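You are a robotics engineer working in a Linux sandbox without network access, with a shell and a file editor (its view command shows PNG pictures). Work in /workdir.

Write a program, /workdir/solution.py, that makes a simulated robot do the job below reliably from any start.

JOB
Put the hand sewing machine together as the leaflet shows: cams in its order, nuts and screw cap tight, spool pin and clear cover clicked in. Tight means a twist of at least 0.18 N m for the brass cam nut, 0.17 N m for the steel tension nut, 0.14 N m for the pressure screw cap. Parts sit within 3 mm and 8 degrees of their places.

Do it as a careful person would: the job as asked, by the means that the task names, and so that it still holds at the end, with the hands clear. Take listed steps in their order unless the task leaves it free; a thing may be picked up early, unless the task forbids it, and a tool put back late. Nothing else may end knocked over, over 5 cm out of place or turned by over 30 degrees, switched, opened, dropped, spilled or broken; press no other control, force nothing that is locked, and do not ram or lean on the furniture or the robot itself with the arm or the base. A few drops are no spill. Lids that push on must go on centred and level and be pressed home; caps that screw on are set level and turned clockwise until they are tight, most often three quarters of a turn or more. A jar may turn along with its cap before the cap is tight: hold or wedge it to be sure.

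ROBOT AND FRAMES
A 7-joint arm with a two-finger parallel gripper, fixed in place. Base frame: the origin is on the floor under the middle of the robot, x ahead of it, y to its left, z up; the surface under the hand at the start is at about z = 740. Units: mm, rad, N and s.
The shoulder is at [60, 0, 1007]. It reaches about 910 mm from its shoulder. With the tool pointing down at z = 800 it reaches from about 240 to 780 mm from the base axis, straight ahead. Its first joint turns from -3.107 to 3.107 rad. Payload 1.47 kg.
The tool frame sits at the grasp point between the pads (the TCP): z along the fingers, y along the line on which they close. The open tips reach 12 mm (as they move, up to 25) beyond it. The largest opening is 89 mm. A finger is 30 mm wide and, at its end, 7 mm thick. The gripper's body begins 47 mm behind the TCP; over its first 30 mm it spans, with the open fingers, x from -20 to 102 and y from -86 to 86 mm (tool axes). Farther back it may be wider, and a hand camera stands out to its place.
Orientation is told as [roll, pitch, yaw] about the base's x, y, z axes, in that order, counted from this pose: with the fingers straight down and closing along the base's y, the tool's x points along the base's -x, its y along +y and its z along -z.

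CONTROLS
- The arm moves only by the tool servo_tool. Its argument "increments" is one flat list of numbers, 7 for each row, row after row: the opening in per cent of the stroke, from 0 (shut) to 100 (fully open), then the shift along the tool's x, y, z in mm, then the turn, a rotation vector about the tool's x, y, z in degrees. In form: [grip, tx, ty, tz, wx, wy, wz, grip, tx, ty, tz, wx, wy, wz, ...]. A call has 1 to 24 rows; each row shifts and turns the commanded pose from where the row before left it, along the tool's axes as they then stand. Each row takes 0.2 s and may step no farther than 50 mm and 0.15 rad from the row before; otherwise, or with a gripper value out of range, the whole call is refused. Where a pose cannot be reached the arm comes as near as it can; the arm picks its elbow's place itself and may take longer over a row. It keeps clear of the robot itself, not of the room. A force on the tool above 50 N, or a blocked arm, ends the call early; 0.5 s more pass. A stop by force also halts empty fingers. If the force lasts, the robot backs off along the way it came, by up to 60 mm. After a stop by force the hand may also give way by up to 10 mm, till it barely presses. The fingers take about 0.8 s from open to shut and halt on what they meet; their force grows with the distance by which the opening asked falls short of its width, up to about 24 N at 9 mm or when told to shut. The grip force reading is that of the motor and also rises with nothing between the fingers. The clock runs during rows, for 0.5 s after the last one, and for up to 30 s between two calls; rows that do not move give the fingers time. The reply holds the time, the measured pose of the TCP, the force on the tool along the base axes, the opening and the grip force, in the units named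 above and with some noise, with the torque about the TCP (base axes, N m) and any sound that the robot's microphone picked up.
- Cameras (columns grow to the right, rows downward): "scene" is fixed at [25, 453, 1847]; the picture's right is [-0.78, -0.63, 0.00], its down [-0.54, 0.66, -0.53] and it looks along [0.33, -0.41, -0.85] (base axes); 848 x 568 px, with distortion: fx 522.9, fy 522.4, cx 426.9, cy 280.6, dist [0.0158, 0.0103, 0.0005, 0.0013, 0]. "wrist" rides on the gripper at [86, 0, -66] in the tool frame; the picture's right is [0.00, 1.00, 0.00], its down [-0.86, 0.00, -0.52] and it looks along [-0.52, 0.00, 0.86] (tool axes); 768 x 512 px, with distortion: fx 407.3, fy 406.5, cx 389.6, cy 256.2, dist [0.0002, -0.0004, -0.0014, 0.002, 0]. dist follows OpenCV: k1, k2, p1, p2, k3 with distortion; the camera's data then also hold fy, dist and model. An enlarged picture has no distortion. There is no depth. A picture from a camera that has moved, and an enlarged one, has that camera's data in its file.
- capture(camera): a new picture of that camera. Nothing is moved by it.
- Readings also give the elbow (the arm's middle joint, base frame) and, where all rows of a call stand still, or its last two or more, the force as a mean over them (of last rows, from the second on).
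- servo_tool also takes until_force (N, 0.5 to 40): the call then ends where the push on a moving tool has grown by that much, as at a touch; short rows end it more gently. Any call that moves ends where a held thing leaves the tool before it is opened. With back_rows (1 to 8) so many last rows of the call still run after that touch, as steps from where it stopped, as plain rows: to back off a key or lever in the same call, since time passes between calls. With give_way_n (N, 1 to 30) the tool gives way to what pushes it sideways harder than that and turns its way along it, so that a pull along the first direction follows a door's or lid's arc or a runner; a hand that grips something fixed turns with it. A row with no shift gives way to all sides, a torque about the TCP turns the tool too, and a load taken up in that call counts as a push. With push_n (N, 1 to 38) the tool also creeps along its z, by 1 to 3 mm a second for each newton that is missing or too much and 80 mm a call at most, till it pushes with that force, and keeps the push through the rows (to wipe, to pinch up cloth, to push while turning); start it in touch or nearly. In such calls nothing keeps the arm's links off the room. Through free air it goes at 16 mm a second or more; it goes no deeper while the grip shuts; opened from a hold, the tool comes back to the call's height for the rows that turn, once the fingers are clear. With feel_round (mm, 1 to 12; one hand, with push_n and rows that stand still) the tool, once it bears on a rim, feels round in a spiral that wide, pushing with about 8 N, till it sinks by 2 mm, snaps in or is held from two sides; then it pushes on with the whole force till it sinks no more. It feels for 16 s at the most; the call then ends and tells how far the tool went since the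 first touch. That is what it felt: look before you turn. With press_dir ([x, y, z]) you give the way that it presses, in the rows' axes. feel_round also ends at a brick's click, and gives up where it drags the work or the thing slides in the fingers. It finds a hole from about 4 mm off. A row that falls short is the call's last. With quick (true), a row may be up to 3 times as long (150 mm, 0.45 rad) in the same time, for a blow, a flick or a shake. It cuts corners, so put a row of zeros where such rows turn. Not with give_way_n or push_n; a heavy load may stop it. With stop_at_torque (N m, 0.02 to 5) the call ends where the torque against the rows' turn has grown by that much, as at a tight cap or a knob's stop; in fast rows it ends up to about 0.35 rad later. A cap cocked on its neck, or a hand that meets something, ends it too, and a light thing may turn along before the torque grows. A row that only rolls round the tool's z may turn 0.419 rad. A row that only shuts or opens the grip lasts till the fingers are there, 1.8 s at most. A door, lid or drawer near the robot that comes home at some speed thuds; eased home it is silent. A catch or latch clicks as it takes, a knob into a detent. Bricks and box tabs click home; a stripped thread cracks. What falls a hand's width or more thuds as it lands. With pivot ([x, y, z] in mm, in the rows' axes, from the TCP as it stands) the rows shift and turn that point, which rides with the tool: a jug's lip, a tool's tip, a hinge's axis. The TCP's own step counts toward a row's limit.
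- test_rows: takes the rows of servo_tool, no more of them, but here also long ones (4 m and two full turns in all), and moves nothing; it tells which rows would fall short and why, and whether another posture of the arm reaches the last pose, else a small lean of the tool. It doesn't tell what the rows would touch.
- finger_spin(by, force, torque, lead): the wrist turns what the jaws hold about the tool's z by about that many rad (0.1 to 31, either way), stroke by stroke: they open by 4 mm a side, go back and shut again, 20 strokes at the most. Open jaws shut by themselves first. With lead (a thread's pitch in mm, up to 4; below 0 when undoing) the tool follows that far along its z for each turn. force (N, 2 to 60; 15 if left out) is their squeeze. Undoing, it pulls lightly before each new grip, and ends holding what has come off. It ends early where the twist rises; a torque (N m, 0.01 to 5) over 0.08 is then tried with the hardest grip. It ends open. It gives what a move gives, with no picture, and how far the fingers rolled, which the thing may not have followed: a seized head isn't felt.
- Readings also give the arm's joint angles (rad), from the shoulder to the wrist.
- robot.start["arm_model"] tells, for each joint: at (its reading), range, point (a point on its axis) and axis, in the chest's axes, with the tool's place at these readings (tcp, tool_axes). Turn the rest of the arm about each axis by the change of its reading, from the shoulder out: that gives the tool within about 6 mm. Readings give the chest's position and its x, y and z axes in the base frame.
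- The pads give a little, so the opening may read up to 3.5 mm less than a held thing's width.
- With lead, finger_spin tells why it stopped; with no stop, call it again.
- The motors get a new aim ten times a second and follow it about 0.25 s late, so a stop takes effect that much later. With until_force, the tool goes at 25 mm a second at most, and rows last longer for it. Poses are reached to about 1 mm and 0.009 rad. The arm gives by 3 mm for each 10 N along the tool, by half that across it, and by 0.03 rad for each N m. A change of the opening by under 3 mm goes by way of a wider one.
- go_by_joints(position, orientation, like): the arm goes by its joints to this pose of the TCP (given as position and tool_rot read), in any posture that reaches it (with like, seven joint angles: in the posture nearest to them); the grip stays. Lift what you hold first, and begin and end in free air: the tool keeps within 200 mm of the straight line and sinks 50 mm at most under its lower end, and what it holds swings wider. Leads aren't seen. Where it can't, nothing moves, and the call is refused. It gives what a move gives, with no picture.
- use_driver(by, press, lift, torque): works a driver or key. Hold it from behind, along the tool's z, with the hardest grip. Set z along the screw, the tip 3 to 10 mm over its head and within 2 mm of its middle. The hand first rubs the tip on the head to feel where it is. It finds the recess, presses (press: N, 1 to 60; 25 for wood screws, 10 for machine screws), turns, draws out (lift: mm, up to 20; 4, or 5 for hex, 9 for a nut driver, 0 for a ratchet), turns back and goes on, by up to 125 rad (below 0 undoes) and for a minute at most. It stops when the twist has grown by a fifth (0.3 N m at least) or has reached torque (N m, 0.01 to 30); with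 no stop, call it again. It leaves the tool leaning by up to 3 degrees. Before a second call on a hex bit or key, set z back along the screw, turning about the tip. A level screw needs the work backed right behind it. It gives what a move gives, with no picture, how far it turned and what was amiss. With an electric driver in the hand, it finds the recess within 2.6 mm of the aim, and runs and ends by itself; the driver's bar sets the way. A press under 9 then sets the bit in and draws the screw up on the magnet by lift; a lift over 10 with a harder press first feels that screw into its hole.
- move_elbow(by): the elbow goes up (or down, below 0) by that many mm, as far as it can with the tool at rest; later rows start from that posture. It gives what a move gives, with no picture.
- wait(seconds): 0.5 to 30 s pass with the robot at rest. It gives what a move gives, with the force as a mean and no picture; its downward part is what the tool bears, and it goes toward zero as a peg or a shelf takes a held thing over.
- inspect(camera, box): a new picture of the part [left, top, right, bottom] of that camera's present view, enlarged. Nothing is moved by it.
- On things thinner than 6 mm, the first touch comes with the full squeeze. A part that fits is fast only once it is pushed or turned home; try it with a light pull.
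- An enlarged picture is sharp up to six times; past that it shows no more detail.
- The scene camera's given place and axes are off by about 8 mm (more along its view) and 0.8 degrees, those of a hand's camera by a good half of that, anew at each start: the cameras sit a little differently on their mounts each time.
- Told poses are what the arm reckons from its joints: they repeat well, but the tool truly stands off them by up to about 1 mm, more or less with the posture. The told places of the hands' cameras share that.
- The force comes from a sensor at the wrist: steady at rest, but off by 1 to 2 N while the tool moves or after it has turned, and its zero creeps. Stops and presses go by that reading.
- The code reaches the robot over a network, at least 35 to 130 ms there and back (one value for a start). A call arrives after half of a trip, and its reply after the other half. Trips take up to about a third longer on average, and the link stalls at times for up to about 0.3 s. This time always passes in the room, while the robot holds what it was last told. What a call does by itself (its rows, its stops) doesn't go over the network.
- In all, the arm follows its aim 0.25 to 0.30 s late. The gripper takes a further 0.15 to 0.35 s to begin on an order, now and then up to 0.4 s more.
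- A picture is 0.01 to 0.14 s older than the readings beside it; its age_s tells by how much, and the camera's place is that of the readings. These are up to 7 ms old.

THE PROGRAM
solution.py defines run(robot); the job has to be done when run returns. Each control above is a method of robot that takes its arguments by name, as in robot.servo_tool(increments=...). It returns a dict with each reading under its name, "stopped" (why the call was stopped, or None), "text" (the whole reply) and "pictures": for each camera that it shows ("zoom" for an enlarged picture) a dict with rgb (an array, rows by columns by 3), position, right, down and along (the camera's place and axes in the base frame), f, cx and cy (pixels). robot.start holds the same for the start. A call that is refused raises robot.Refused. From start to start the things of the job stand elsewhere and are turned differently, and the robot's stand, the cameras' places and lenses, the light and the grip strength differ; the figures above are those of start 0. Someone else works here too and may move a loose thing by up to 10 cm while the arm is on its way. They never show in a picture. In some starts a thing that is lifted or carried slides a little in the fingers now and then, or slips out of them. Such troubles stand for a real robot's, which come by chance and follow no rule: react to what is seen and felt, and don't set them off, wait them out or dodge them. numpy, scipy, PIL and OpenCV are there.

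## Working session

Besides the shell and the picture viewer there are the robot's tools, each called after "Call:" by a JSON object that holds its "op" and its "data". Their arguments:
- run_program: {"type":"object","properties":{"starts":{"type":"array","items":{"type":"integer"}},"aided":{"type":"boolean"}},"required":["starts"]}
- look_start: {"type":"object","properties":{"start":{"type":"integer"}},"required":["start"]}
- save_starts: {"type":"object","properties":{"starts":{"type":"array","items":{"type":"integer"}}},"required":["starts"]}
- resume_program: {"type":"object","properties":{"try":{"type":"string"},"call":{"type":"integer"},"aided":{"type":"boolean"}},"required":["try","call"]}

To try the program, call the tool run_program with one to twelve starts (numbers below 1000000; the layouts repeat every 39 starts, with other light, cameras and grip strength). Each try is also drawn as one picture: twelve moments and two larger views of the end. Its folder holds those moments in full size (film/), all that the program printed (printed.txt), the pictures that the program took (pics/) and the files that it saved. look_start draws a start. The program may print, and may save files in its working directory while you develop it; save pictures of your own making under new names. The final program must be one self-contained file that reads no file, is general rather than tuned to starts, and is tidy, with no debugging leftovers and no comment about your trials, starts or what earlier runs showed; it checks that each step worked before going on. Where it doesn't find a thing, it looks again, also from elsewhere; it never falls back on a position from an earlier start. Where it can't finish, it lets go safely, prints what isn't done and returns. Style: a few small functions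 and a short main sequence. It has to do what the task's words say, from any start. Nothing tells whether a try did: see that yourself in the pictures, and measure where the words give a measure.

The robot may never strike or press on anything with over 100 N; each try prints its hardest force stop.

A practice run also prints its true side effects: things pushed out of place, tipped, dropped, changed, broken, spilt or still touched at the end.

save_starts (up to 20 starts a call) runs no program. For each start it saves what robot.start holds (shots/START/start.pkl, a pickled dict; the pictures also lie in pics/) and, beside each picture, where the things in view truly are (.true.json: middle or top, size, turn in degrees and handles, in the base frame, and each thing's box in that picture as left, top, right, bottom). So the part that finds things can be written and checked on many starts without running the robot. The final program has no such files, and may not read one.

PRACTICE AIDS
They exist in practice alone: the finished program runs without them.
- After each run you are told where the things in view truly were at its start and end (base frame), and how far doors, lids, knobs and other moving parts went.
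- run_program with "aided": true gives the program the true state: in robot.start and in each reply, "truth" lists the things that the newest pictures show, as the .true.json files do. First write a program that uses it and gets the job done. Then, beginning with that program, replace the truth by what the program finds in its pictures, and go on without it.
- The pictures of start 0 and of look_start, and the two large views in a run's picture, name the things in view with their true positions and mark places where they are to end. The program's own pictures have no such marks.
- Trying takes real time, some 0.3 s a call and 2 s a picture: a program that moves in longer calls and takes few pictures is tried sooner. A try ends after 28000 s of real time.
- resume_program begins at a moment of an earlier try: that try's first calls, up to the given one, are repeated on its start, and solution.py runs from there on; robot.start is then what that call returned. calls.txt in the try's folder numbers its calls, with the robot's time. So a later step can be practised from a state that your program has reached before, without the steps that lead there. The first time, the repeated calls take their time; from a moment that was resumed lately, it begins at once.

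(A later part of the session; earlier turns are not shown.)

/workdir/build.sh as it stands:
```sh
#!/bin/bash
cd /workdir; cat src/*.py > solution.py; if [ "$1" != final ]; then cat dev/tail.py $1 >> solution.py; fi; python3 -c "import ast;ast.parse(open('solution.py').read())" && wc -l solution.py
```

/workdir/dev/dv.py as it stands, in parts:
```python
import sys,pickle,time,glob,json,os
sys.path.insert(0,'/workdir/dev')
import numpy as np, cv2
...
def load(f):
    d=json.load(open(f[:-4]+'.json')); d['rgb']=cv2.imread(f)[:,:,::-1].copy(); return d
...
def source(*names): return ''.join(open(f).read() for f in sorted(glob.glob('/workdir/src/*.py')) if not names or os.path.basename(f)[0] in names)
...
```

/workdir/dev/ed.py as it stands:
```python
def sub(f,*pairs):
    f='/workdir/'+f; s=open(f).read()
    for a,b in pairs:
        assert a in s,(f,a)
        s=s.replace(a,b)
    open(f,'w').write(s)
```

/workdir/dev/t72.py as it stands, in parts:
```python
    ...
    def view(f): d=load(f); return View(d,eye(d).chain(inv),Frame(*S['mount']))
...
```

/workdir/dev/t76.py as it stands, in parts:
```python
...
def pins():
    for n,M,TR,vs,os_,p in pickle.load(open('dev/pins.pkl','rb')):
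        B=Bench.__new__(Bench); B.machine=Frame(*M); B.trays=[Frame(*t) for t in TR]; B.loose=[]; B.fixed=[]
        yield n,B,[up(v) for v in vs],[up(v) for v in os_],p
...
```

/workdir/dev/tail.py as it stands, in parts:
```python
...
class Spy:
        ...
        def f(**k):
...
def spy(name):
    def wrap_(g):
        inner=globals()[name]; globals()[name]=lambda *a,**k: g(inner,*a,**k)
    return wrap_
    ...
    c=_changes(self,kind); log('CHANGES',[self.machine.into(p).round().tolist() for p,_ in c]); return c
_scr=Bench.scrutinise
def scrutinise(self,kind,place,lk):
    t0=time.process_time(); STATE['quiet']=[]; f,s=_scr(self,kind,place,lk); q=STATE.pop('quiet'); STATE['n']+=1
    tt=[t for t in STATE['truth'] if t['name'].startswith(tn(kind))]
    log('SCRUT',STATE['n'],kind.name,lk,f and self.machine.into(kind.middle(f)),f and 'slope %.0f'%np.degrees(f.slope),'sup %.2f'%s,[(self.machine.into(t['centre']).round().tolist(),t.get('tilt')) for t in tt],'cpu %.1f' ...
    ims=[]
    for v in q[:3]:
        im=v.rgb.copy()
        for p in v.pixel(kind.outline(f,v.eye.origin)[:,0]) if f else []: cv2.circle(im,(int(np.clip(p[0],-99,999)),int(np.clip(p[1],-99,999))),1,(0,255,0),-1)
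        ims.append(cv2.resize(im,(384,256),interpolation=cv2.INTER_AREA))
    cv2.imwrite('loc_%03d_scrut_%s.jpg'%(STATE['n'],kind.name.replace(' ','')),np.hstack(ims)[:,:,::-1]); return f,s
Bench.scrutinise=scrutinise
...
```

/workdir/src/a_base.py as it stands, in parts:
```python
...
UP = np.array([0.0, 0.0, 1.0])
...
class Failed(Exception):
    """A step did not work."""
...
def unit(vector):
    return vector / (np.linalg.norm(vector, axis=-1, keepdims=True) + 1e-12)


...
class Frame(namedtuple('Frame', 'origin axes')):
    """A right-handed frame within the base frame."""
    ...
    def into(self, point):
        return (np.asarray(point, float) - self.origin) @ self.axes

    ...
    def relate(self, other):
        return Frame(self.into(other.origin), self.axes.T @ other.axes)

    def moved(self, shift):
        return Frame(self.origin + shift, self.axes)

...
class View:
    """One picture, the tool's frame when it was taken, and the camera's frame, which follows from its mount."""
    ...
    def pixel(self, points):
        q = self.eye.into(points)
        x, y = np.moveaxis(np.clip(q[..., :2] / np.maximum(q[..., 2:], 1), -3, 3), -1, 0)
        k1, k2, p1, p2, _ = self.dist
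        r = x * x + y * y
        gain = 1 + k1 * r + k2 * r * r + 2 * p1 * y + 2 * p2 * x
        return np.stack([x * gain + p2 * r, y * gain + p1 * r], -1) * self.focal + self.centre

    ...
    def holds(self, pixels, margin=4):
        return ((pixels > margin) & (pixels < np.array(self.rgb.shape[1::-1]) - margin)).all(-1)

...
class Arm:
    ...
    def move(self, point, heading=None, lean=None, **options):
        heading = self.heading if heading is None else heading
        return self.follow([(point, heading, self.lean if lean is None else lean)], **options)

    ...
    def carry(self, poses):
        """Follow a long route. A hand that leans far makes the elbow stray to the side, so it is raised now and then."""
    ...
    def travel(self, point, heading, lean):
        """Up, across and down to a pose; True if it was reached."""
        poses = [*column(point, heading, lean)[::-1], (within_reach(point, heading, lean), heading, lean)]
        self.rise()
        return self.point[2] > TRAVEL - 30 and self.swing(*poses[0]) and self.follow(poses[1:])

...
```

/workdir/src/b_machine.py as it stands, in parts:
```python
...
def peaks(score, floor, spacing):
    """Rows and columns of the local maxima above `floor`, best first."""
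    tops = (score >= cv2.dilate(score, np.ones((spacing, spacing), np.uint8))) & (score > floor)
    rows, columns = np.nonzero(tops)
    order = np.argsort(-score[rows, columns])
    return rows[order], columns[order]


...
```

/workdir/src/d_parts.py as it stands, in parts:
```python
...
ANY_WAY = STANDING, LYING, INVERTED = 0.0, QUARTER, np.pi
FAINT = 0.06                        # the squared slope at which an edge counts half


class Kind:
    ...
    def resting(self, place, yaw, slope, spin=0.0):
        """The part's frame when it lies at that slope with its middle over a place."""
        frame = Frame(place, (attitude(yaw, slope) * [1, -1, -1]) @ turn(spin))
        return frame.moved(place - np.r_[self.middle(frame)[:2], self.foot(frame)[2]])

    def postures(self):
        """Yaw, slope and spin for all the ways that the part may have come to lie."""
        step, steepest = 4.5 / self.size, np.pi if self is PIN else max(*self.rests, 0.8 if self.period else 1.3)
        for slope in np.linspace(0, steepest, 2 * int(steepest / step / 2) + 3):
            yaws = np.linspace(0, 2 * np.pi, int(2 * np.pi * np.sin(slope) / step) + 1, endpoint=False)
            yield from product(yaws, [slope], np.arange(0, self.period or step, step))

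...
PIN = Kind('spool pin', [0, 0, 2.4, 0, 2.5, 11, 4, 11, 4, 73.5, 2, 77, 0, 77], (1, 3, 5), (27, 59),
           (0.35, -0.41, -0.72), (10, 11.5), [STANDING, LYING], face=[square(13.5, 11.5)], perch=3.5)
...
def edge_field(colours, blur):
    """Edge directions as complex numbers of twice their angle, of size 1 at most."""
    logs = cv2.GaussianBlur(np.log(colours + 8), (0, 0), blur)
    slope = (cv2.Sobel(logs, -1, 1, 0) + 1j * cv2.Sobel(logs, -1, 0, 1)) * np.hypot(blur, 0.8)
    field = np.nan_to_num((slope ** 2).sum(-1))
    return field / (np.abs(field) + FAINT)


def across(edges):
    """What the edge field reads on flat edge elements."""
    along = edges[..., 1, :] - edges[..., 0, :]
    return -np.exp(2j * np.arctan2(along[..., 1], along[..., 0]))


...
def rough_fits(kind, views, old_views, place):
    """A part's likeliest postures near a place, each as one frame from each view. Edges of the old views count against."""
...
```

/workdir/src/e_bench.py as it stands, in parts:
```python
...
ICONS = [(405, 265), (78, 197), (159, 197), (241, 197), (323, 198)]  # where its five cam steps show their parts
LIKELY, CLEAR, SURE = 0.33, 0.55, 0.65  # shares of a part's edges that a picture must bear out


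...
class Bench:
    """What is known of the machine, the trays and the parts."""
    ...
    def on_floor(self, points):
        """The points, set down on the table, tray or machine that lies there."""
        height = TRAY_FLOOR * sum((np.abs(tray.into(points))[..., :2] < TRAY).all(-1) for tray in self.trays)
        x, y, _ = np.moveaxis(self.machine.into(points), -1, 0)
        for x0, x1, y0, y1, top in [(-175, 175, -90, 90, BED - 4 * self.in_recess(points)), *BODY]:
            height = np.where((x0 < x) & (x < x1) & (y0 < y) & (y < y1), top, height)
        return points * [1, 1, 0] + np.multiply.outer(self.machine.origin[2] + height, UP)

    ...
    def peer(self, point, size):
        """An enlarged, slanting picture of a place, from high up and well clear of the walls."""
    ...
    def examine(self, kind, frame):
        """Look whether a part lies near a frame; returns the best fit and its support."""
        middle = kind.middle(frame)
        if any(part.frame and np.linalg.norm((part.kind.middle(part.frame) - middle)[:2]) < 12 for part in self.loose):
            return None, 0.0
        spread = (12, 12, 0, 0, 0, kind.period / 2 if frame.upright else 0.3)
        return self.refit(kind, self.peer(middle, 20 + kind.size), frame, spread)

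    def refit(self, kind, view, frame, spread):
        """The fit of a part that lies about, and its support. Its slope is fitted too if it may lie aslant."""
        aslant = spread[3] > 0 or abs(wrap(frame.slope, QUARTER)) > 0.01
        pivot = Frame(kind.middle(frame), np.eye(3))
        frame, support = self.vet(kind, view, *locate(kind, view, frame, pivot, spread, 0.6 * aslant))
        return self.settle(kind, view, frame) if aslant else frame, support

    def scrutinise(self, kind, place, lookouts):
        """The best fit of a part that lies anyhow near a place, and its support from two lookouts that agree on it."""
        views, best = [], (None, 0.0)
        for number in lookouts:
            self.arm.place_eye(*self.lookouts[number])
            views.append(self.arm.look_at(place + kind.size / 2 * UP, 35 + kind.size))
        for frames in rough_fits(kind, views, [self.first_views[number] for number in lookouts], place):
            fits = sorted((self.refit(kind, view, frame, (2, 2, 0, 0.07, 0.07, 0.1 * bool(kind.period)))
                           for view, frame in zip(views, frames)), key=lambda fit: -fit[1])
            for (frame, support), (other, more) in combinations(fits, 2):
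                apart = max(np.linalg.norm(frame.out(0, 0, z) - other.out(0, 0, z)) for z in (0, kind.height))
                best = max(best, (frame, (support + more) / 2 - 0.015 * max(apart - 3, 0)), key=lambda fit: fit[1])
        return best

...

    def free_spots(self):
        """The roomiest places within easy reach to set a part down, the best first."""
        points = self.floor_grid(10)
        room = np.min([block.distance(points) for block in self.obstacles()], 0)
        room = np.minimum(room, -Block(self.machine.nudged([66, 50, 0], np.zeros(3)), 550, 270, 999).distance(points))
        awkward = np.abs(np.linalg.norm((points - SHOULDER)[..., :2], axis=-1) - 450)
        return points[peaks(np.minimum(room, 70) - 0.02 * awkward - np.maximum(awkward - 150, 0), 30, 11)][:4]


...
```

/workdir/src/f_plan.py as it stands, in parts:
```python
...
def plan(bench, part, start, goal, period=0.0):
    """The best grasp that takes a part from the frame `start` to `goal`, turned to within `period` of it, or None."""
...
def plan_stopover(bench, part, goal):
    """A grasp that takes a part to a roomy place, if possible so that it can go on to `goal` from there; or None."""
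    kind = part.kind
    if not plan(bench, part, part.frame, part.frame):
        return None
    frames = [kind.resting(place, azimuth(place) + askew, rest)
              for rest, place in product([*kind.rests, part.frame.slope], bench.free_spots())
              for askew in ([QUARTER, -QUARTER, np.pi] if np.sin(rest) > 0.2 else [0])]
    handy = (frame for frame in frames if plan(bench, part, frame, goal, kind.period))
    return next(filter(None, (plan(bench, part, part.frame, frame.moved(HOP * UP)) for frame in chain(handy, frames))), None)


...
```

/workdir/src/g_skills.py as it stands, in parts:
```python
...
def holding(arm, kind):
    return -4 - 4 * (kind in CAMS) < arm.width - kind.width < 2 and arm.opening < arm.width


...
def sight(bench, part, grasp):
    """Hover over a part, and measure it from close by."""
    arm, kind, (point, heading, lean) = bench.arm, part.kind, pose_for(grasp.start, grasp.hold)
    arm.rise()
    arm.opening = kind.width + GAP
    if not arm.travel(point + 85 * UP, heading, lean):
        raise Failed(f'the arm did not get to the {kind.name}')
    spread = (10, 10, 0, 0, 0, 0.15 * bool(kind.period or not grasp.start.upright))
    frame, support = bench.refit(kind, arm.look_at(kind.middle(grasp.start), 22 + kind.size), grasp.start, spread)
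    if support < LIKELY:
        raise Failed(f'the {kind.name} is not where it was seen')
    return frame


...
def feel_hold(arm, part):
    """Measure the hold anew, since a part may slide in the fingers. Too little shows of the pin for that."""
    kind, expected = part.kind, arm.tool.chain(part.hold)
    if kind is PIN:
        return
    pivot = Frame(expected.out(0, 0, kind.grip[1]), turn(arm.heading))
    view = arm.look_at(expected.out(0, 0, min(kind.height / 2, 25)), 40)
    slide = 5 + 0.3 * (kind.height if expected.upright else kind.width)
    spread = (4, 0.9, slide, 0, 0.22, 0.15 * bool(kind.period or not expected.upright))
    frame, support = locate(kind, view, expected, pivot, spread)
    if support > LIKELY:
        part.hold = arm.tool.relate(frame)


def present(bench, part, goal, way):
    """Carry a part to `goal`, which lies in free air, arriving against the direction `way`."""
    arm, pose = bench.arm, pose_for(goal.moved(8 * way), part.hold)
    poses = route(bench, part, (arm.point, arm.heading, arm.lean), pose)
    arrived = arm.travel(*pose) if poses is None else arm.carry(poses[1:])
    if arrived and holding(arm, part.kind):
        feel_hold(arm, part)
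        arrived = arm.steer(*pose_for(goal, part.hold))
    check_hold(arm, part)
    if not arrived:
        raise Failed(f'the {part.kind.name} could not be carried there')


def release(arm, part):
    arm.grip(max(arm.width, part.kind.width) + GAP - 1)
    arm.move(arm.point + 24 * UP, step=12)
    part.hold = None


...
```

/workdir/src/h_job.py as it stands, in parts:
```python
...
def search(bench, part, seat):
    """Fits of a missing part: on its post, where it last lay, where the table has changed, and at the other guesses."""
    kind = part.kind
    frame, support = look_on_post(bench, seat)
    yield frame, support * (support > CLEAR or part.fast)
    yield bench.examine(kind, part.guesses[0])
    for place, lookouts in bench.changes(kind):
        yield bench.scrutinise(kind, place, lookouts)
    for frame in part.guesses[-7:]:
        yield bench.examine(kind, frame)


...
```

```bash
cd /workdir; cat > /tmp/edit2.py <<'EOF'
import sys; sys.path.insert(0,'/workdir/dev')
from ed import sub
sub('src/g_skills.py',
('''    arrived = arm.travel(*pose) if poses is None else arm.carry(poses[1:])
''','''    arrived = poses is not None and arm.carry(poses[1:]) or holding(arm, part.kind) and arm.travel(*pose)
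'''),
('''    spread = (10, 10, 0, 0, 0, 0.15''','''    if kind is PIN and not grasp.start.upright:  # a single picture would add nothing to its fit
        return grasp.start
    spread = (10, 10, 0, 0, 0, 0.15'''))
sub('src/d_parts.py',
('''np.pi if self is PIN else max(*self.rests''','''max(*self.rests'''))
open('/workdir/src/d_parts.py','a').write('''

# Where lengthwise edges show on the shiny pin, and where they must not: the distances along and across it, and a weight.
STREAKS = np.array([(along - PIN.height / 2, side * offset, weight) for alongs, offsets, weight in (
    (range(15, 73, 6), (1.3, 3.8), 0.5), ((2, 4.5, 7, 9.5), (0.8, 2.3), 0.6), ((68, 71), (3.8,), 1.0),
    ((2, 5, 8), (4.2,), -1.0), ((0, 11, 77), (0.5, 1.5), -0.8), ((-8, -3, 80, 85), (1.3, 3.8), -0.5))
    for along, offset, side in product(alongs, offsets, (-1, 1))])


def streaks(view, field, poses):
    """How well an edge field bears out the pin at each pose, a row of its middle and its axis."""
    middles, axes = poses[:, None, :3], unit(poses[:, None, 3:])
    pixels = view.pixel(middles + STREAKS[:, :1] * axes + STREAKS[:, 1:2] * unit(np.cross(axes, middles - view.eye.origin)))
    seen = field[tuple(np.clip(pixels.round().astype(int)[..., ::-1], 0, np.subtract(field.shape, 1)).T)].T * view.holds(pixels)
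    return np.maximum((seen * across(view.pixel(middles + [[0], [1]] * axes))[:, None].conj()).real @ STREAKS[:, 2] / 36, 0)


def fit_pin(views, old_views, place, on_floor):
    """The frame of a fallen pin and its support. It is too thin for one picture, so a random search fits all at once."""
    def merit(poses, blur):
        ends = poses[:, None, :3] + [[-30], [30]] * unit(poses[:, None, 3:])
        sunk = np.clip((on_floor(ends) - ends)[..., 2].max(1) + 3, 0, 5)
        return sum(share * streaks(view, field, poses) for view, field, share in fields[blur]) / len(views) - 0.05 * sunk

    random, rounds = np.random.default_rng(0), {1.5: (5, 4, 3), 0.8: (3, 2, 1.5, 1), 0.35: (2, 1.5, 1.5, 1, 1, 0.7, 0.5, 0.3)}
    scales = [view.focal[0] / np.linalg.norm(place - view.eye.origin) for view in views]
    old = [(view, edge_field(view.colours, 0.7), -0.5) for view in old_views]
    fields = {blur: old + [(view, edge_field(view.colours, blur * k), 1) for view, k in zip(views, scales)] for blur in rounds}
    poses = np.c_[place + random.uniform([-45, -45, -5], [45, 45, 25], (40000, 3)),
                  unit(random.normal(size=(40000, 3)) * [1, 1, 0]) + random.normal(size=(40000, 1)) * 0.15 * UP]
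    scores = np.concatenate([merit(some, 1.5) for some in np.split(poses, 8)])
    for (blur, sizes), keep in zip(rounds.items(), (100, 40, 20)):
        poses = poses[np.argsort(-scores)[:keep]]
        poses = np.r_[poses, poses * [1, 1, 1, -1, -1, -1]]
        for size in sizes:
            steps = random.normal(size=(3000 // keep, 2 * keep, 7)) * size * (np.arange(3000 // keep) > 0)[:, None, None]
            poses[:, 3:] = unit(poses[:, 3:])
            tries = poses + steps[..., :6] * np.repeat([0.6, 0.015], 3)
            tries[..., :3] += 1.5 * steps[..., 6:] * poses[:, 3:]
            scores = merit(tries.reshape(-1, 6), blur).reshape(tries.shape[:2])
            poses, scores = tries[scores.argmax(0), np.arange(2 * keep)], scores.max(0)
    middle, axis = poses[scores.argmax(), :3], unit(poses[scores.argmax(), 3:])
    level = abs(axis[2]) < 0.06 and (middle - on_floor(middle))[2] < PIN.width + 1
    frame = PIN.resting(on_floor(middle), np.arctan2(axis[1], axis[0]), LYING if level else np.arccos(axis[2]))
    return frame if level else frame.moved(middle - UP - PIN.middle(frame)), scores.max() * (scores.max() > CLEAR)
''')
sub('src/e_bench.py',
('''LIKELY, CLEAR, SURE = 0.33, 0.55, 0.65  # shares of a part's edges that a picture must bear out
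''',''),
('''        middle = kind.middle(frame)
        if any(part.frame and np.linalg.norm((part.kind.middle(part.frame) - middle)[:2]) < 12 for part in self.loose):
            return None, 0.0
        spread = (12, 12, 0, 0, 0, kind.period / 2 if frame.upright else 0.3)
        return self.refit(kind, self.peer(middle, 20 + kind.size), frame, spread)
''','''        middle = kind.middle(frame)
        taken = any(part.frame and np.linalg.norm((part.kind.middle(part.frame) - middle)[:2]) < 12 for part in self.loose)
        if taken or kind is PIN and not frame.upright:
            return None, 0.0
        spread = (12, 12, 0, 0, 0, kind.period / 2 if frame.upright else 0.3)
        frame, support = self.refit(kind, self.peer(middle, 20 + kind.size), frame, spread)
        return frame, support * (support > FAIR)
'''),
('''        views, best = [], (None, 0.0)
''','''        views, old_views, best = [], [self.first_views[number] for number in lookouts], (None, 0.0)
'''),
('''        for frames in rough_fits(kind, views, [self.first_views[number] for number in lookouts], place):
''','''        if kind is PIN:
            return fit_pin(views, old_views, place, self.on_floor)
        for frames in rough_fits(kind, views, old_views, place):
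'''),
('''    def free_spots(self):
        """The roomiest places within easy reach to set a part down, the best first."""''',
'''    def free_spots(self, place):
        """Roomy spots within easy reach to set a part down, the nearest to a place first."""'''),
('''        return points[peaks(np.minimum(room, 70) - 0.02 * awkward - np.maximum(awkward - 150, 0), 30, 11)][:4]
''','''        spots = points[peaks(np.minimum(room, 70) - 0.02 * awkward - np.maximum(awkward - 150, 0), 30, 11)][:4]
        return sorted(spots, key=lambda spot: np.linalg.norm(spot - place))
'''))
sub('src/d_parts.py',('''FAINT = 0.06                        # the squared slope at which an edge counts half
''','''FAINT = 0.06                        # the squared slope at which an edge counts half
LIKELY, FAIR, CLEAR, SURE = 0.33, 0.42, 0.55, 0.65  # shares of a part's edges that a picture must bear out
'''))
sub('src/f_plan.py',('''    kind = part.kind
    if not plan(bench, part, part.frame, part.frame):''','''    kind, rests = part.kind, [LYING] if part.kind is PIN else [*part.kind.rests, part.frame.slope]
    if not plan(bench, part, part.frame, part.frame):'''),
('''product([*kind.rests, part.frame.slope], bench.free_spots())''','''product(rests, bench.free_spots(part.frame.origin))'''))
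sub('src/h_job.py',('''    release(arm, part)
    arm.move(within''','''    if kind is PIN and not part.fast:   # it would topple
        raise Failed('the spool pin did not click in')
    release(arm, part)
    arm.move(within'''))
sub('dev/tail.py',("    cv2.imwrite('loc_%03d_scrut","    if ims: cv2.imwrite('loc_%03d_scrut"),
("_scr=Bench.scrutinise\n","""@spy('fit_pin')
def _(f,views,*a):
    STATE['quiet']+=views; return f(views,*a)
_scr=Bench.scrutinise
"""))
EOF
python3 /tmp/edit2.py; cat > dev/t77.py <<'EOF'
from dv import *
exec(source())
def up(d):
    T=Frame(*d['tool']); return View(dict(d,rgb=cv2.imdecode(d['png'],1)),T,T.relate(Frame(*d['eye'])))
for i,(n,M,TR,vs,os_,p) in enumerate(pickle.load(open('dev/pins.pkl','rb'))):
    if i%2!=int(sys.argv[1]): continue
    B=Bench.__new__(Bench); B.machine=Frame(*M); B.trays=[Frame(*t) for t in TR]; B.loose=[]; B.fixed=[]
    t=time.time(); f,s=fit_pin([up(v) for v in vs],[up(v) for v in os_],p,B.on_floor)
    print(n,B.machine.into(PIN.middle(f)).round(1),'slope %.0f yaw %.0f'%(np.degrees(f.slope),np.degrees(f.yaw)),'s %.2f'%s,'%.1fs'%(time.time()-t),flush=True)
EOF
export OMP_NUM_THREADS=1; (timeout 100 python3 dev/t77.py 0 > /tmp/a.txt 2>&1 &) ; timeout 100 python3 dev/t77.py 1; sleep 3; cat /tmp/a.txt
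```

```text
29_73 [272.5 113.3  15.5] slope 108 yaw 76 s 0.71 8.7s
29_75 [-389.3  -24.9   13.1] slope 103 yaw 14 s 0.00 8.3s
29_86 [272.6 115.   16.1] slope 107 yaw 76 s 0.71 8.5s
29_135 [-212.7   33.5   11.8] slope 87 yaw -178 s 0.00 8.4s
29_161 [272.7 115.4  16.1] slope 107 yaw 76 s 0.72 8.4s
32_76 [205.4 105.9   4. ] slope 90 yaw 68 s 0.74 8.3s
32_82 [178.   41.9  17.4] slope 95 yaw -6 s 0.00 8.1s
32_100 [ 14.7 -11.4 236.5] slope 87 yaw 96 s 0.00 8.1s
32_127 [261.5 -99.5   4. ] slope 90 yaw 179 s 0.00 8.1s
32_141 [ 256.  -148.8    4. ] slope 90 yaw 178 s 0.00 8.0s
32_174 [378.8  -5.3  13. ] slope 90 yaw 149 s 0.56 7.8s
start6_7 [-74.1 -64.   55.8] slope 65 yaw 61 s 0.70 7.9s
29_72 [272.5 113.3  15. ] slope 108 yaw 76 s 0.72 8.9s
29_74 [-219.1   16.3   13. ] slope 90 yaw -0 s 0.00 8.4s
29_76 [-214.3   -8.2    9.2] slope 92 yaw 180 s 0.00 8.4s
29_105 [-214.3   -8.3    9.7] slope 93 yaw 179 s 0.00 8.4s
29_146 [272.7 115.5  15.9] slope 107 yaw 76 s 0.74 8.3s
29_176 [273.  115.4  15.4] slope 106 yaw 76 s 0.71 8.2s
32_81 [-386.8  -34.3   13. ] slope 90 yaw -2 s 0.00 8.3s
32_85 [ 420.1 -191.9    7.8] slope 97 yaw 97 s 0.00 8.0s
32_126 [ 256.8 -149.8    4. ] slope 90 yaw 177 s 0.00 8.1s
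32_128 [ 378.9 -144.2   28. ] slope 118 yaw -97 s 0.00 8.1s
32_172 [ 133.4 -200.7   20.6] slope 83 yaw -121 s 0.00 8.1s
start4_7 [-24.9 219.1   4. ] slope 90 yaw -146 s 0.73 8.1s
```

```bash
cd /workdir; grep "LOC.* examine spool pin" runs/03[456]_*/log.txt | grep "sup 0.[56]" | cut -c1-200; grep "LOC.* sight " runs/03[456]_*/log.txt | grep "sup 0.[2345]" | cut -c6-160; export OMP_NUM_THREADS=1; ./build.sh; timeout 200 python3 dev/mock.py 2>&1 | tail -5
```

```text
runs/035_start1/log.txt:  99.5 #73 LOC 9 examine spool pin d [-0.4 -0.8  0. ] rot [-0.  0.  0.] sup 0.62  cpu 0.1
runs/035_start26/log.txt: 122.6 #93 LOC 13 examine spool pin d [-0.8  0.  -0. ] rot [-0.  0.  0.] sup 0.68  cpu 0.1
runs/036_start23/log.txt: 117.9 #91 LOC 12 examine spool pin d [-0.3  7.4 -0. ] rot [0. 0. 0.] sup 0.69  cpu 0.0
runs/036_start27/log.txt: 112.8 #91 LOC 12 examine spool pin d [0.  0.3 0. ] rot [ 0. -0.  0.] sup 0.68  cpu 0.1
runs/036_start30/log.txt:  90.9 #68 LOC 7 examine spool pin d [-0.3 -1.1  0. ] rot [ 0. -0.  0.] sup 0.68  cpu 0.0
runs/036_start32/log.txt:1519.1 #894 LOC 95 examine spool pin d [-4.7  3.3 -0. ] rot [ 0.  -0.   2.7] sup 0.53  cpu 0.1
runs/036_start32/log.txt:1728.2 #1021 LOC 110 examine spool pin d [ 0.4 -0.1  0. ] rot [-0.   0.  -0.2] sup 0.50  cpu 0.1
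034_start15/log.txt: 255.2 #175 LOC 32 sight blue cam d [-0.3  0.1 -0. ] rot [ 0. -0. -0.] sup 0.49 truth-fit [1.  0.8 0.2] tilt 11 cpu 0.1
034_start17/log.txt: 613.8 #406 LOC 51 sight clear cover d [ 0.6  0.2 -0. ] rot [ 0.  0. -0.] sup 0.51 truth-fit [-0.2 -0.6  0.4] tilt 0 cpu 0.1
034_start19/log.txt: 282.4 #211 LOC 30 sight cover plate d [ 0.5 -0.5  0. ] rot [-0.   0.  -1.6] sup 0.43 truth-fit [0.6 0.2 2.9] tilt 6 cpu 0.1
035_start1/log.txt: 633.9 #420 LOC 56 sight clear cover d [-0.1  0.6 -0. ] rot [ 0.  0. -0.] sup 0.55 truth-fit [-0.   0.4 -0.2] tilt 0 cpu 0.1
035_start16/log.txt: 592.4 #361 LOC 49 sight clear cover d [-0.5 -0.1  0. ] rot [ 0. -0.  0.] sup 0.59 truth-fit [ 0.4 -0.3 -0.3] tilt 0 cpu 0.1
035_start26/log.txt: 578.2 #373 LOC 53 sight clear cover d [ 0.5  0.7 -0. ] rot [-0. -0. -0.] sup 0.57 truth-fit [ 0.5 -0.   0.1] tilt 0 cpu 0.1
035_start3/log.txt: 553.6 #338 LOC 47 sight clear cover d [-0.   0.4  0. ] rot [-0. -0.  0.] sup 0.45 truth-fit [-0.6  0.2 -0.1] tilt 0 cpu 0.1
035_start8/log.txt: 576.1 #364 LOC 53 sight clear cover d [-1.   0.8  0. ] rot [ 0. -0.  0.] sup 0.54 truth-fit [ 0.3 -0.9  0.1] tilt 0 cpu 0.1
036_start23/log.txt: 625.8 #421 LOC 56 sight clear cover d [ 1.  -0.2  0. ] rot [-0. -0.  0.] sup 0.55 truth-fit [-1.  -0.3 -0.4] tilt 0 cpu 0.1
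036_start27/log.txt: 551.2 #362 LOC 53 sight clear cover d [0.  0.5 0. ] rot [-0. -0.  0.] sup 0.50 truth-fit [-0.   0.3  0.3] tilt 0 cpu 0.1
036_start28/log.txt: 970.0 #612 LOC 69 sight spool pin d [-1.6  1.   0. ] rot [ 0. -0.  0.] sup 0.39  cpu 0.1
036_start29/log.txt:1204.7 #734 LOC 83 sight spool pin d [6.3 2.5 1.1] rot [ 0.8  1.4 -4.9] sup 0.25  cpu 0.1
036_start29/log.txt:1438.5 #861 LOC 98 sight spool pin d [-8.9 -3.6  0.8] rot [ 1.1 -0.7  0.5] sup 0.30  cpu 0.1
036_start29/log.txt:1657.2 #987 LOC 113 sight spool pin d [ 6.2  4.1 -0. ] rot [ 0.4  1.6 -5. ] sup 0.28  cpu 0.1
036_start29/log.txt:1861.1 #1113 LOC 128 sight spool pin d [ 5.1 -3.5  0.1] rot [-1.3 -0.8  0.2] sup 0.34  cpu 0.0
036_start29/log.txt:2078.4 #1245 LOC 143 sight spool pin d [ 6.   5.8 -0.1] rot [ 0.3  1.4 -4.8] sup 0.20  cpu 0.1
036_start29/log.txt:2295.5 #1375 LOC 158 sight spool pin d [ 4.4 -3.5  0.4] rot [-1.4 -0.9  0.3] sup 0.33  cpu 0.0
036_start29/log.txt:2513.7 #1505 LOC 173 sight spool pin d [ 6.1  3.7 -0.6] rot [-0.8  1.5 -5.1] sup 0.27  cpu 0.1
036_start29/log.txt:2726.6 #1634 LOC 188 sight spool pin d [7.  7.4 1.8] rot [ 0.6 -0.3  1.3] sup 0.33  cpu 0.1
036_start32/log.txt:1504.1 #882 LOC 93 sight spool pin d [-5.5 -1.  -0. ] rot [ 0.  -0.   2.9] sup 0.31  cpu 0.1
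036_start32/log.txt:1712.7 #1009 LOC 108 sight spool pin d [-0.8  2.4  0. ] rot [-0.  -0.   0.4] sup 0.29  cpu 0.1
036_start32/log.txt:1922.0 #1137 LOC 123 sight spool pin d [-3.2 -0.5 -0. ] rot [-0.  -0.   3.7] sup 0.38  cpu 0.1
036_start32/log.txt:2141.0 #1262 LOC 138 sight spool pin d [ 1.8 -0.6 -0. ] rot [-0.  -0.  -0.5] sup 0.53  cpu 0.1
1643 solution.py
       [-0.08,  0.95,  0.3 ],
       [-0.97,  0.  , -0.26]])), np.float64(0.8302326840508549))
not fitted: brass cam nut, clear cover, tension disc, tension disc, spring cup, screw cap, steel tension nut, spool pin, spool felt, thread spool, crank handle
calls 6444 locate s [0.1 0.1 0.1 0.1 0.  0.1 0.  0.  0.  0.4 0.4 0.3 0.1 0.4 0.4 0.1 0.1 0.4 0.1 0.1 0.1 0.  0.  0.  0.  0.1 0.1 0.  0.  0.  0.  0.  0.  0.  0.1 0.1 0.  0.  0.  0.  0.1 0.1
 0.1 0.  0.1 0.  0.1 0.2 0.1 0.1 0.2 0.6 0.1 0.2 0.6 0.1 0.2 0.5 0.1 0.2 0.4 0.1 0.2 0.3 0.1 0.1 0.1 0.1 0.1 0.1 0.1 0.  0.1 0.1 0.1 0.1 0.1 0.1 0.1 0.1 0.1 0.1 0.1]
```

Call:
{"op": "run_program", "data": {"starts": [29,32,33,35], "aided": true}}

```text
start 29: the program ran to its end; ended at 1103 s after 676 calls; force stops 0; side effects: none; picture: runs/038_start29/film.png
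truly, at the start (base frame, mm): bobbin case middle [270.0, 309.0, 747.0], turned -18.0 degrees; orange bobbin middle [450.0, 349.0, 746.0], turned 59.0 degrees; bobbin cover plate middle [519.0, 198.0, 758.0], turned -90.0 degrees; blue stitch cam middle [375.0, 380.0, 744.0], turned 67.0 degrees; yellow stitch cam middle [583.0, 282.0, 753.0], turned -90.0 degrees; red stitch cam middle [424.0, 284.0, 753.0], turned 172.0 degrees; white stitch cam middle [656.0, 70.0, 744.0], turned 129.0 degrees; green stitch cam middle [404.0, 198.0, 753.0], turned -34.0 degrees; tension disc middle [327.0, -398.0, 758.0], turned -90.0 degrees; tension disc middle [391.0, -398.0, 758.0], turned -90.0 degrees; spring cup middle [348.0, 197.0, 757.0], turned 179.0 degrees; red spool felt middle [455.0, -398.0, 758.0], turned -90.0 degrees; teal thread spool middle [563.0, -591.0, 768.0], turned -122.0 degrees; wooden crank handle middle [327.0, -482.0, 761.0], turned 90.0 degrees; brass cam nut middle [546.0, -389.0, 755.0], turned 114.0 degrees; clear cam cover middle [455.0, -482.0, 779.0], turned -90.0 degrees
truly, at the end (base frame, mm): bobbin cover plate middle [481.0, 66.0, 803.0], turned 0.0 degrees; blue stitch cam middle [485.0, -187.0, 969.0], turned 0.0 degrees; yellow stitch cam middle [485.0, -187.0, 977.0], turned -90.0 degrees; red stitch cam middle [485.0, -187.0, 985.0], turned 90.0 degrees; white stitch cam middle [485.0, -187.0, 993.0], turned 90.0 degrees; green stitch cam middle [485.0, -187.0, 1001.0], turned -89.0 degrees; tension disc middle [485.0, -58.0, 967.0], turned -46.0 degrees; tension disc middle [485.0, -58.0, 972.0], turned -47.0 degrees; spring cup middle [485.0, -58.0, 983.0], turned 132.0 degrees; red spool felt middle [485.0, -120.0,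 967.0], turned -90.0 degrees; teal thread spool middle [486.0, -120.0, 998.0], turned -92.0 degrees; wooden crank handle middle [427.0, -288.0, 879.0], turned 180.0 degrees; brass cam nut middle [485.0, -187.0, 1011.0], turned 110.0 degrees; clear cam cover middle [485.0, -187.0, 996.0], turned -60.0 degrees; steel tension nut middle [485.0, -58.0, 997.0], turned 138.0 degrees; pressure screw cap middle [485.0, 2.0, 977.0], turned -96.0 degrees
trying again: the cover plate is not in the fingers
the machine is put together

start 32: the program ran to its end; ended at 1391 s after 842 calls; force stops 0; side effects: none; picture: runs/038_start32/film.png
truly, at the start (base frame, mm): bobbin case middle [321.0, 367.0, 747.0], turned 127.0 degrees; orange bobbin middle [738.0, 298.0, 746.0], turned 11.0 degrees; bobbin cover plate middle [702.0, 199.0, 749.0], turned -76.0 degrees; blue stitch cam middle [330.0, 241.0, 744.0], turned -39.0 degrees; yellow stitch cam middle [633.0, 432.0, 753.0], turned -90.0 degrees; red stitch cam middle [448.0, 532.0, 744.0], turned 132.0 degrees; white stitch cam middle [479.0, 440.0, 753.0], turned 81.0 degrees; green stitch cam middle [369.0, 535.0, 744.0], turned -80.0 degrees; tension disc middle [377.0, -248.0, 758.0], turned -90.0 degrees; tension disc middle [441.0, -248.0, 758.0], turned -90.0 degrees; spring cup middle [502.0, 333.0, 757.0], turned 75.0 degrees; red spool felt middle [505.0, -248.0, 758.0], turned -90.0 degrees; teal thread spool middle [599.0, -346.0, 777.0], turned 95.0 degrees; wooden crank handle middle [377.0, -332.0, 761.0], turned 90.0 degrees; brass cam nut middle [621.0, -292.0, 755.0], turned 158.0 degrees; clear cam cover middle [621.0, -422.0, 770.0], turned -138.0 degrees
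truly, at the end (base frame, mm): bobbin cover plate middle [531.0, 216.0, 803.0], turned 90.0 degrees; blue stitch cam middle [535.0, -37.0, 969.0], turned -90.0 degrees; yellow stitch cam middle [535.0, -37.0, 977.0], turned -90.0 degrees; red stitch cam middle [535.0, -37.0, 985.0], turned 90.0 degrees; white stitch cam middle [535.0, -37.0, 993.0], turned 0.0 degrees; green stitch cam middle [535.0, -37.0, 1001.0], turned 180.0 degrees; tension disc middle [535.0, 92.0, 972.0], turned -39.0 degrees; tension disc middle [535.0, 92.0, 967.0], turned -60.0 degrees; spring cup middle [535.0, 92.0, 983.0], turned 45.0 degrees; red spool felt middle [535.0, 30.0, 967.0], turned -11.0 degrees; teal thread spool middle [535.0, 30.0, 998.0], turned 125.0 degrees; wooden crank handle middle [477.0, -138.0, 879.0], turned 179.0 degrees; brass cam nut middle [535.0, -37.0, 1011.0], turned -168.0 degrees; clear cam cover middle [535.0, -37.0, 996.0], turned -98.0 degrees; steel tension nut middle [535.0, 92.0, 997.0], turned -86.0 degrees; pressure screw cap middle [535.0, 152.0, 977.0], turned -100.0 degrees
trying again: the cover plate is not in the fingers
trying again: the green cam is not in the fingers
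trying again: the steel tension nut is not in the fingers
the machine is put together

start 33: the program ran to its end; ended at 1058 s after 685 calls; force stops 0; side effects: none; picture: runs/038_start33/film.png
truly, at the start (base frame, mm): bobbin case middle [273.0, 465.0, 747.0], turned 24.0 degrees; orange bobbin middle [595.0, 145.0, 746.0], turned -38.0 degrees; bobbin cover plate middle [469.0, 298.0, 758.0], turned -90.0 degrees; blue stitch cam middle [236.0, 229.0, 744.0], turned -70.0 degrees; yellow stitch cam middle [533.0, 382.0, 753.0], turned -90.0 degrees; red stitch cam middle [424.0, 460.0, 744.0], turned -114.0 degrees; white stitch cam middle [355.0, 474.0, 744.0], turned 102.0 degrees; green stitch cam middle [357.0, 385.0, 753.0], turned 94.0 degrees; tension disc middle [261.0, -295.0, 758.0], turned -88.0 degrees; tension disc middle [324.0, -293.0, 758.0], turned -88.0 degrees; spring cup middle [379.0, 324.0, 757.0], turned -67.0 degrees; red spool felt middle [388.0, -290.0, 758.0], turned -88.0 degrees; teal thread spool middle [484.0, -317.0, 777.0], turned -117.0 degrees; wooden crank handle middle [263.0, -379.0, 761.0], turned 93.0 degrees; brass cam nut middle [517.0, -490.0, 747.0], turned 143.0 degrees; clear cam cover middle [391.0, -374.0, 779.0], turned -88.0 degrees
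truly, at the end (base frame, mm): bobbin cover plate middle [431.0, 166.0, 803.0], turned -90.0 degrees; blue stitch cam middle [435.0, -87.0, 969.0], turned 180.0 degrees; yellow stitch cam middle [435.0, -87.0, 977.0], turned -90.0 degrees; red stitch cam middle [435.0, -87.0, 985.0], turned 180.0 degrees; white stitch cam middle [435.0, -87.0, 993.0], turned 0.0 degrees; green stitch cam middle [435.0, -87.0, 1001.0], turned 0.0 degrees; tension disc middle [435.0, 42.0, 972.0], turned -26.0 degrees; spring cup middle [435.0, 42.0, 983.0], turned -104.0 degrees; red spool felt middle [435.0, -21.0, 967.0], turned -97.0 degrees; teal thread spool middle [435.0, -20.0, 998.0], turned -77.0 degrees; wooden crank handle middle [377.0, -188.0, 879.0], turned 180.0 degrees; brass cam nut middle [435.0, -87.0, 1011.0], turned 158.0 degrees; clear cam cover middle [435.0, -87.0, 996.0], turned -43.0 degrees; steel tension nut middle [435.0, 42.0, 997.0], turned 33.0 degrees; pressure screw cap middle [435.0, 102.0, 977.0], turned 15.0 degrees; hand sewing machine middle [435.0, 0.0, 878.0], turned -90.0 degrees
trying again: the steel tension nut is not in the fingers
the machine is put together

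start 35: the program ran to its end; ended at 968 s after 625 calls; force stops 0; side effects: none; picture: runs/038_start35/film.png
truly, at the start (base frame, mm): bobbin case middle [376.0, 486.0, 747.0], turned -112.0 degrees; orange bobbin middle [300.0, 109.0, 746.0], turned -168.0 degrees; bobbin cover plate middle [708.0, 179.0, 749.0], turned -119.0 degrees; blue stitch cam middle [493.0, 478.0, 744.0], turned 98.0 degrees; yellow stitch cam middle [583.0, 382.0, 753.0], turned -90.0 degrees; red stitch cam middle [327.0, 382.0, 753.0], turned -90.0 degrees; white stitch cam middle [349.0, 284.0, 753.0], turned 151.0 degrees; green stitch cam middle [403.0, 371.0, 753.0], turned -170.0 degrees; tension disc middle [328.0, -322.0, 758.0], turned -96.0 degrees; tension disc middle [392.0, -329.0, 758.0], turned -96.0 degrees; spring cup middle [467.0, 398.0, 757.0], turned -150.0 degrees; red spool felt middle [456.0, -335.0, 758.0], turned -96.0 degrees; teal thread spool middle [534.0, -332.0, 777.0], turned 151.0 degrees; wooden crank handle middle [320.0, -406.0, 761.0], turned 84.0 degrees; brass cam nut middle [272.0, -221.0, 747.0], turned -109.0 degrees; clear cam cover middle [447.0, -419.0, 779.0], turned -96.0 degrees
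truly, at the end (base frame, mm): bobbin cover plate middle [481.0, 166.0, 803.0], turned 0.0 degrees; blue stitch cam middle [485.0, -87.0, 969.0], turned 1.0 degrees; yellow stitch cam middle [485.0, -87.0, 977.0], turned -90.0 degrees; red stitch cam middle [485.0, -87.0, 985.0], turned -90.0 degrees; white stitch cam middle [485.0, -87.0, 993.0], turned 90.0 degrees; green stitch cam middle [485.0, -87.0, 1001.0], turned 90.0 degrees; tension disc middle [485.0, 42.0, 972.0], turned -34.0 degrees; tension disc middle [485.0, 42.0, 967.0], turned -47.0 degrees; spring cup middle [485.0, 42.0, 983.0], turned 155.0 degrees; red spool felt middle [485.0, -20.0, 967.0], turned -103.0 degrees; teal thread spool middle [485.0, -20.0, 998.0], turned -170.0 degrees; wooden crank handle middle [427.0, -188.0, 879.0], turned 0.0 degrees; brass cam nut middle [485.0, -87.0, 1011.0], turned -93.0 degrees; clear cam cover middle [485.0, -87.0, 996.0], turned -56.0 degrees; steel tension nut middle [485.0, 42.0, 997.0], turned 87.0 degrees; pressure screw cap middle [485.0, 102.0, 977.0], turned 97.0 degrees
the machine is put together
```

```bash
cd /workdir; cat dev/drop.py; grep -h "FAILED\|SCRUT\|PLAN.*None\|DRAG\|TWIST\|END\|leant\|move_" runs/038_start32/log.txt runs/038_start33/log.txt | cut -c1-200; grep -h "END real" runs/038_*/log.txt runs/03[0-3]_*/log.txt
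```

```text
# ---- practice harness: let go of each part once, somewhere along its way
import random
DROP=dict(armed=False,done=set(),missing=[]); RATE=1.0
_route2=route
def route(bench,part,start,end):
    poses=_route2(bench,part,start,end)
    if id(part) not in DROP['done'] and poses is not None:
        DROP['done'].add(id(part)); DROP['armed']=random.random()<RATE
    return poses
_servo=Arm.servo
def servo(self,rows,**o):
    if not DROP['armed']: return _servo(self,rows,**o)
    DROP['armed']=False; k=random.randint(1,max(len(rows)-2,1)); g=self.opening/STROKE*100; wide=min((self.width+14)/STROKE*100,100)
    rows=[[g if i<k else wide,*r] for i,r in enumerate(rows)][:k+5]; log('DROP at row',k,'of',len(rows))
    for i in range(0,len(rows),24): self.take(self.robot.servo_tool(increments=[float(v) for r in rows[i:i+24] for v in r]))
    self.opening=wide*STROKE/100; self.reply['stopped']='dropped'; return True
Arm.servo=servo
_step=do_step
def do_step(bench,seat):
    post=round(bench.machine.into(seat.frame.origin)[0]); part=next(p for p in bench.loose if p.kind is seat.kind)
    gone=[k for p,k in DROP['missing'] if p==post]
    if gone:
        if seat.kind in(BRASS_NUT,STEEL_NUT,BOBBIN) or PIN in gone or BRASS_NUT in gone and False: DROP['missing'].append((post,None)); log('SKIP',seat.kind.name); return True
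        if seat.kind not in(COVER,PLATE):
            d=sum(k.height for k in gone if k); seat=seat._replace(frame=seat.frame.moved(-d*UP),mouth=seat.mouth+d,slack=seat.slack)
    t=STATE['t']; ok=_step(bench,seat); log('RESULT',seat.kind.name,ok,'%.0f s'%(STATE['t']-t))
    if not ok: DROP['missing'].append((post,seat.kind)); bench.loose.remove(part)
    return True
_ls=search
def search(bench,part,seat):
    for t in bench.arm.robot.capture(camera='scene').get('truth',[]):
        if t['name'].startswith(tn(part.kind)): log('TRUE',t['name'],bench.machine.into(t['centre']),'tilt',t.get('tilt'))
    return _ls(bench,part,seat)
ATTEMPTS=5
 217.1 #148 FAILED the cover plate is not in the fingers
 284.1 #202 SCRUT 29 cover plate [6 0 2] [-180.5  153.9    9. ] slope 0 sup 0.93 [([-180.0, 153.0, 9.0], 0)] cpu 8.8
 488.4 #303 FAILED the green cam is not in the fingers
 553.8 #359 SCRUT 48 green cam [4 2 7] [  28.1 -160.5    4. ] slope 0 sup 0.94 [([28.0, -161.0, 4.0], 0)] cpu 4.2
 731.8 #460 TWIST 0.39 6
 954.0 #583 TWIST 0.39 4
 976.2 #595 FAILED the steel tension nut is not in the fingers
1044.8 #650 SCRUT 73 steel tension nut [8 0 1] [103.7 162.8   6.5] slope 180 sup 0.89 [] cpu 2.0
1044.8 #650 PLAN steel tension nut [103.7 162.8  13. ] zaxis -1.0 None cpu 0.0
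1268.5 #769 TWIST 0.34 7
1391.0 #842 END real 1932 []
 517.2 #334 TWIST 0.34 4
 710.3 #455 TWIST 0.37 3
 725.3 #466 FAILED the steel tension nut is not in the fingers
 788.9 #520 SCRUT 65 steel tension nut [8 9 6] [126.7 254.8   6.5] slope 0 sup 0.83 [] cpu 1.8
 943.3 #613 TWIST 0.29 16
1058.5 #684 END real 1592 []
1103.3 #676 END real 1684 []
1391.0 #842 END real 1932 []
1058.5 #684 END real 1592 []
 968.1 #624 END real 1560 []grep: runs/03[0-3]_*/log.txt: No such file or directory
```

```bash
cd /workdir; cat dev/drop.py > dev/droppin.py; cat >> dev/droppin.py <<'EOF'
_seats=seats
def seats(bench): return [s for s in _seats(bench) if s.kind is PIN]
ATTEMPTS=4
EOF
./build.sh dev/droppin.py
```

```text
1681 solution.py
```

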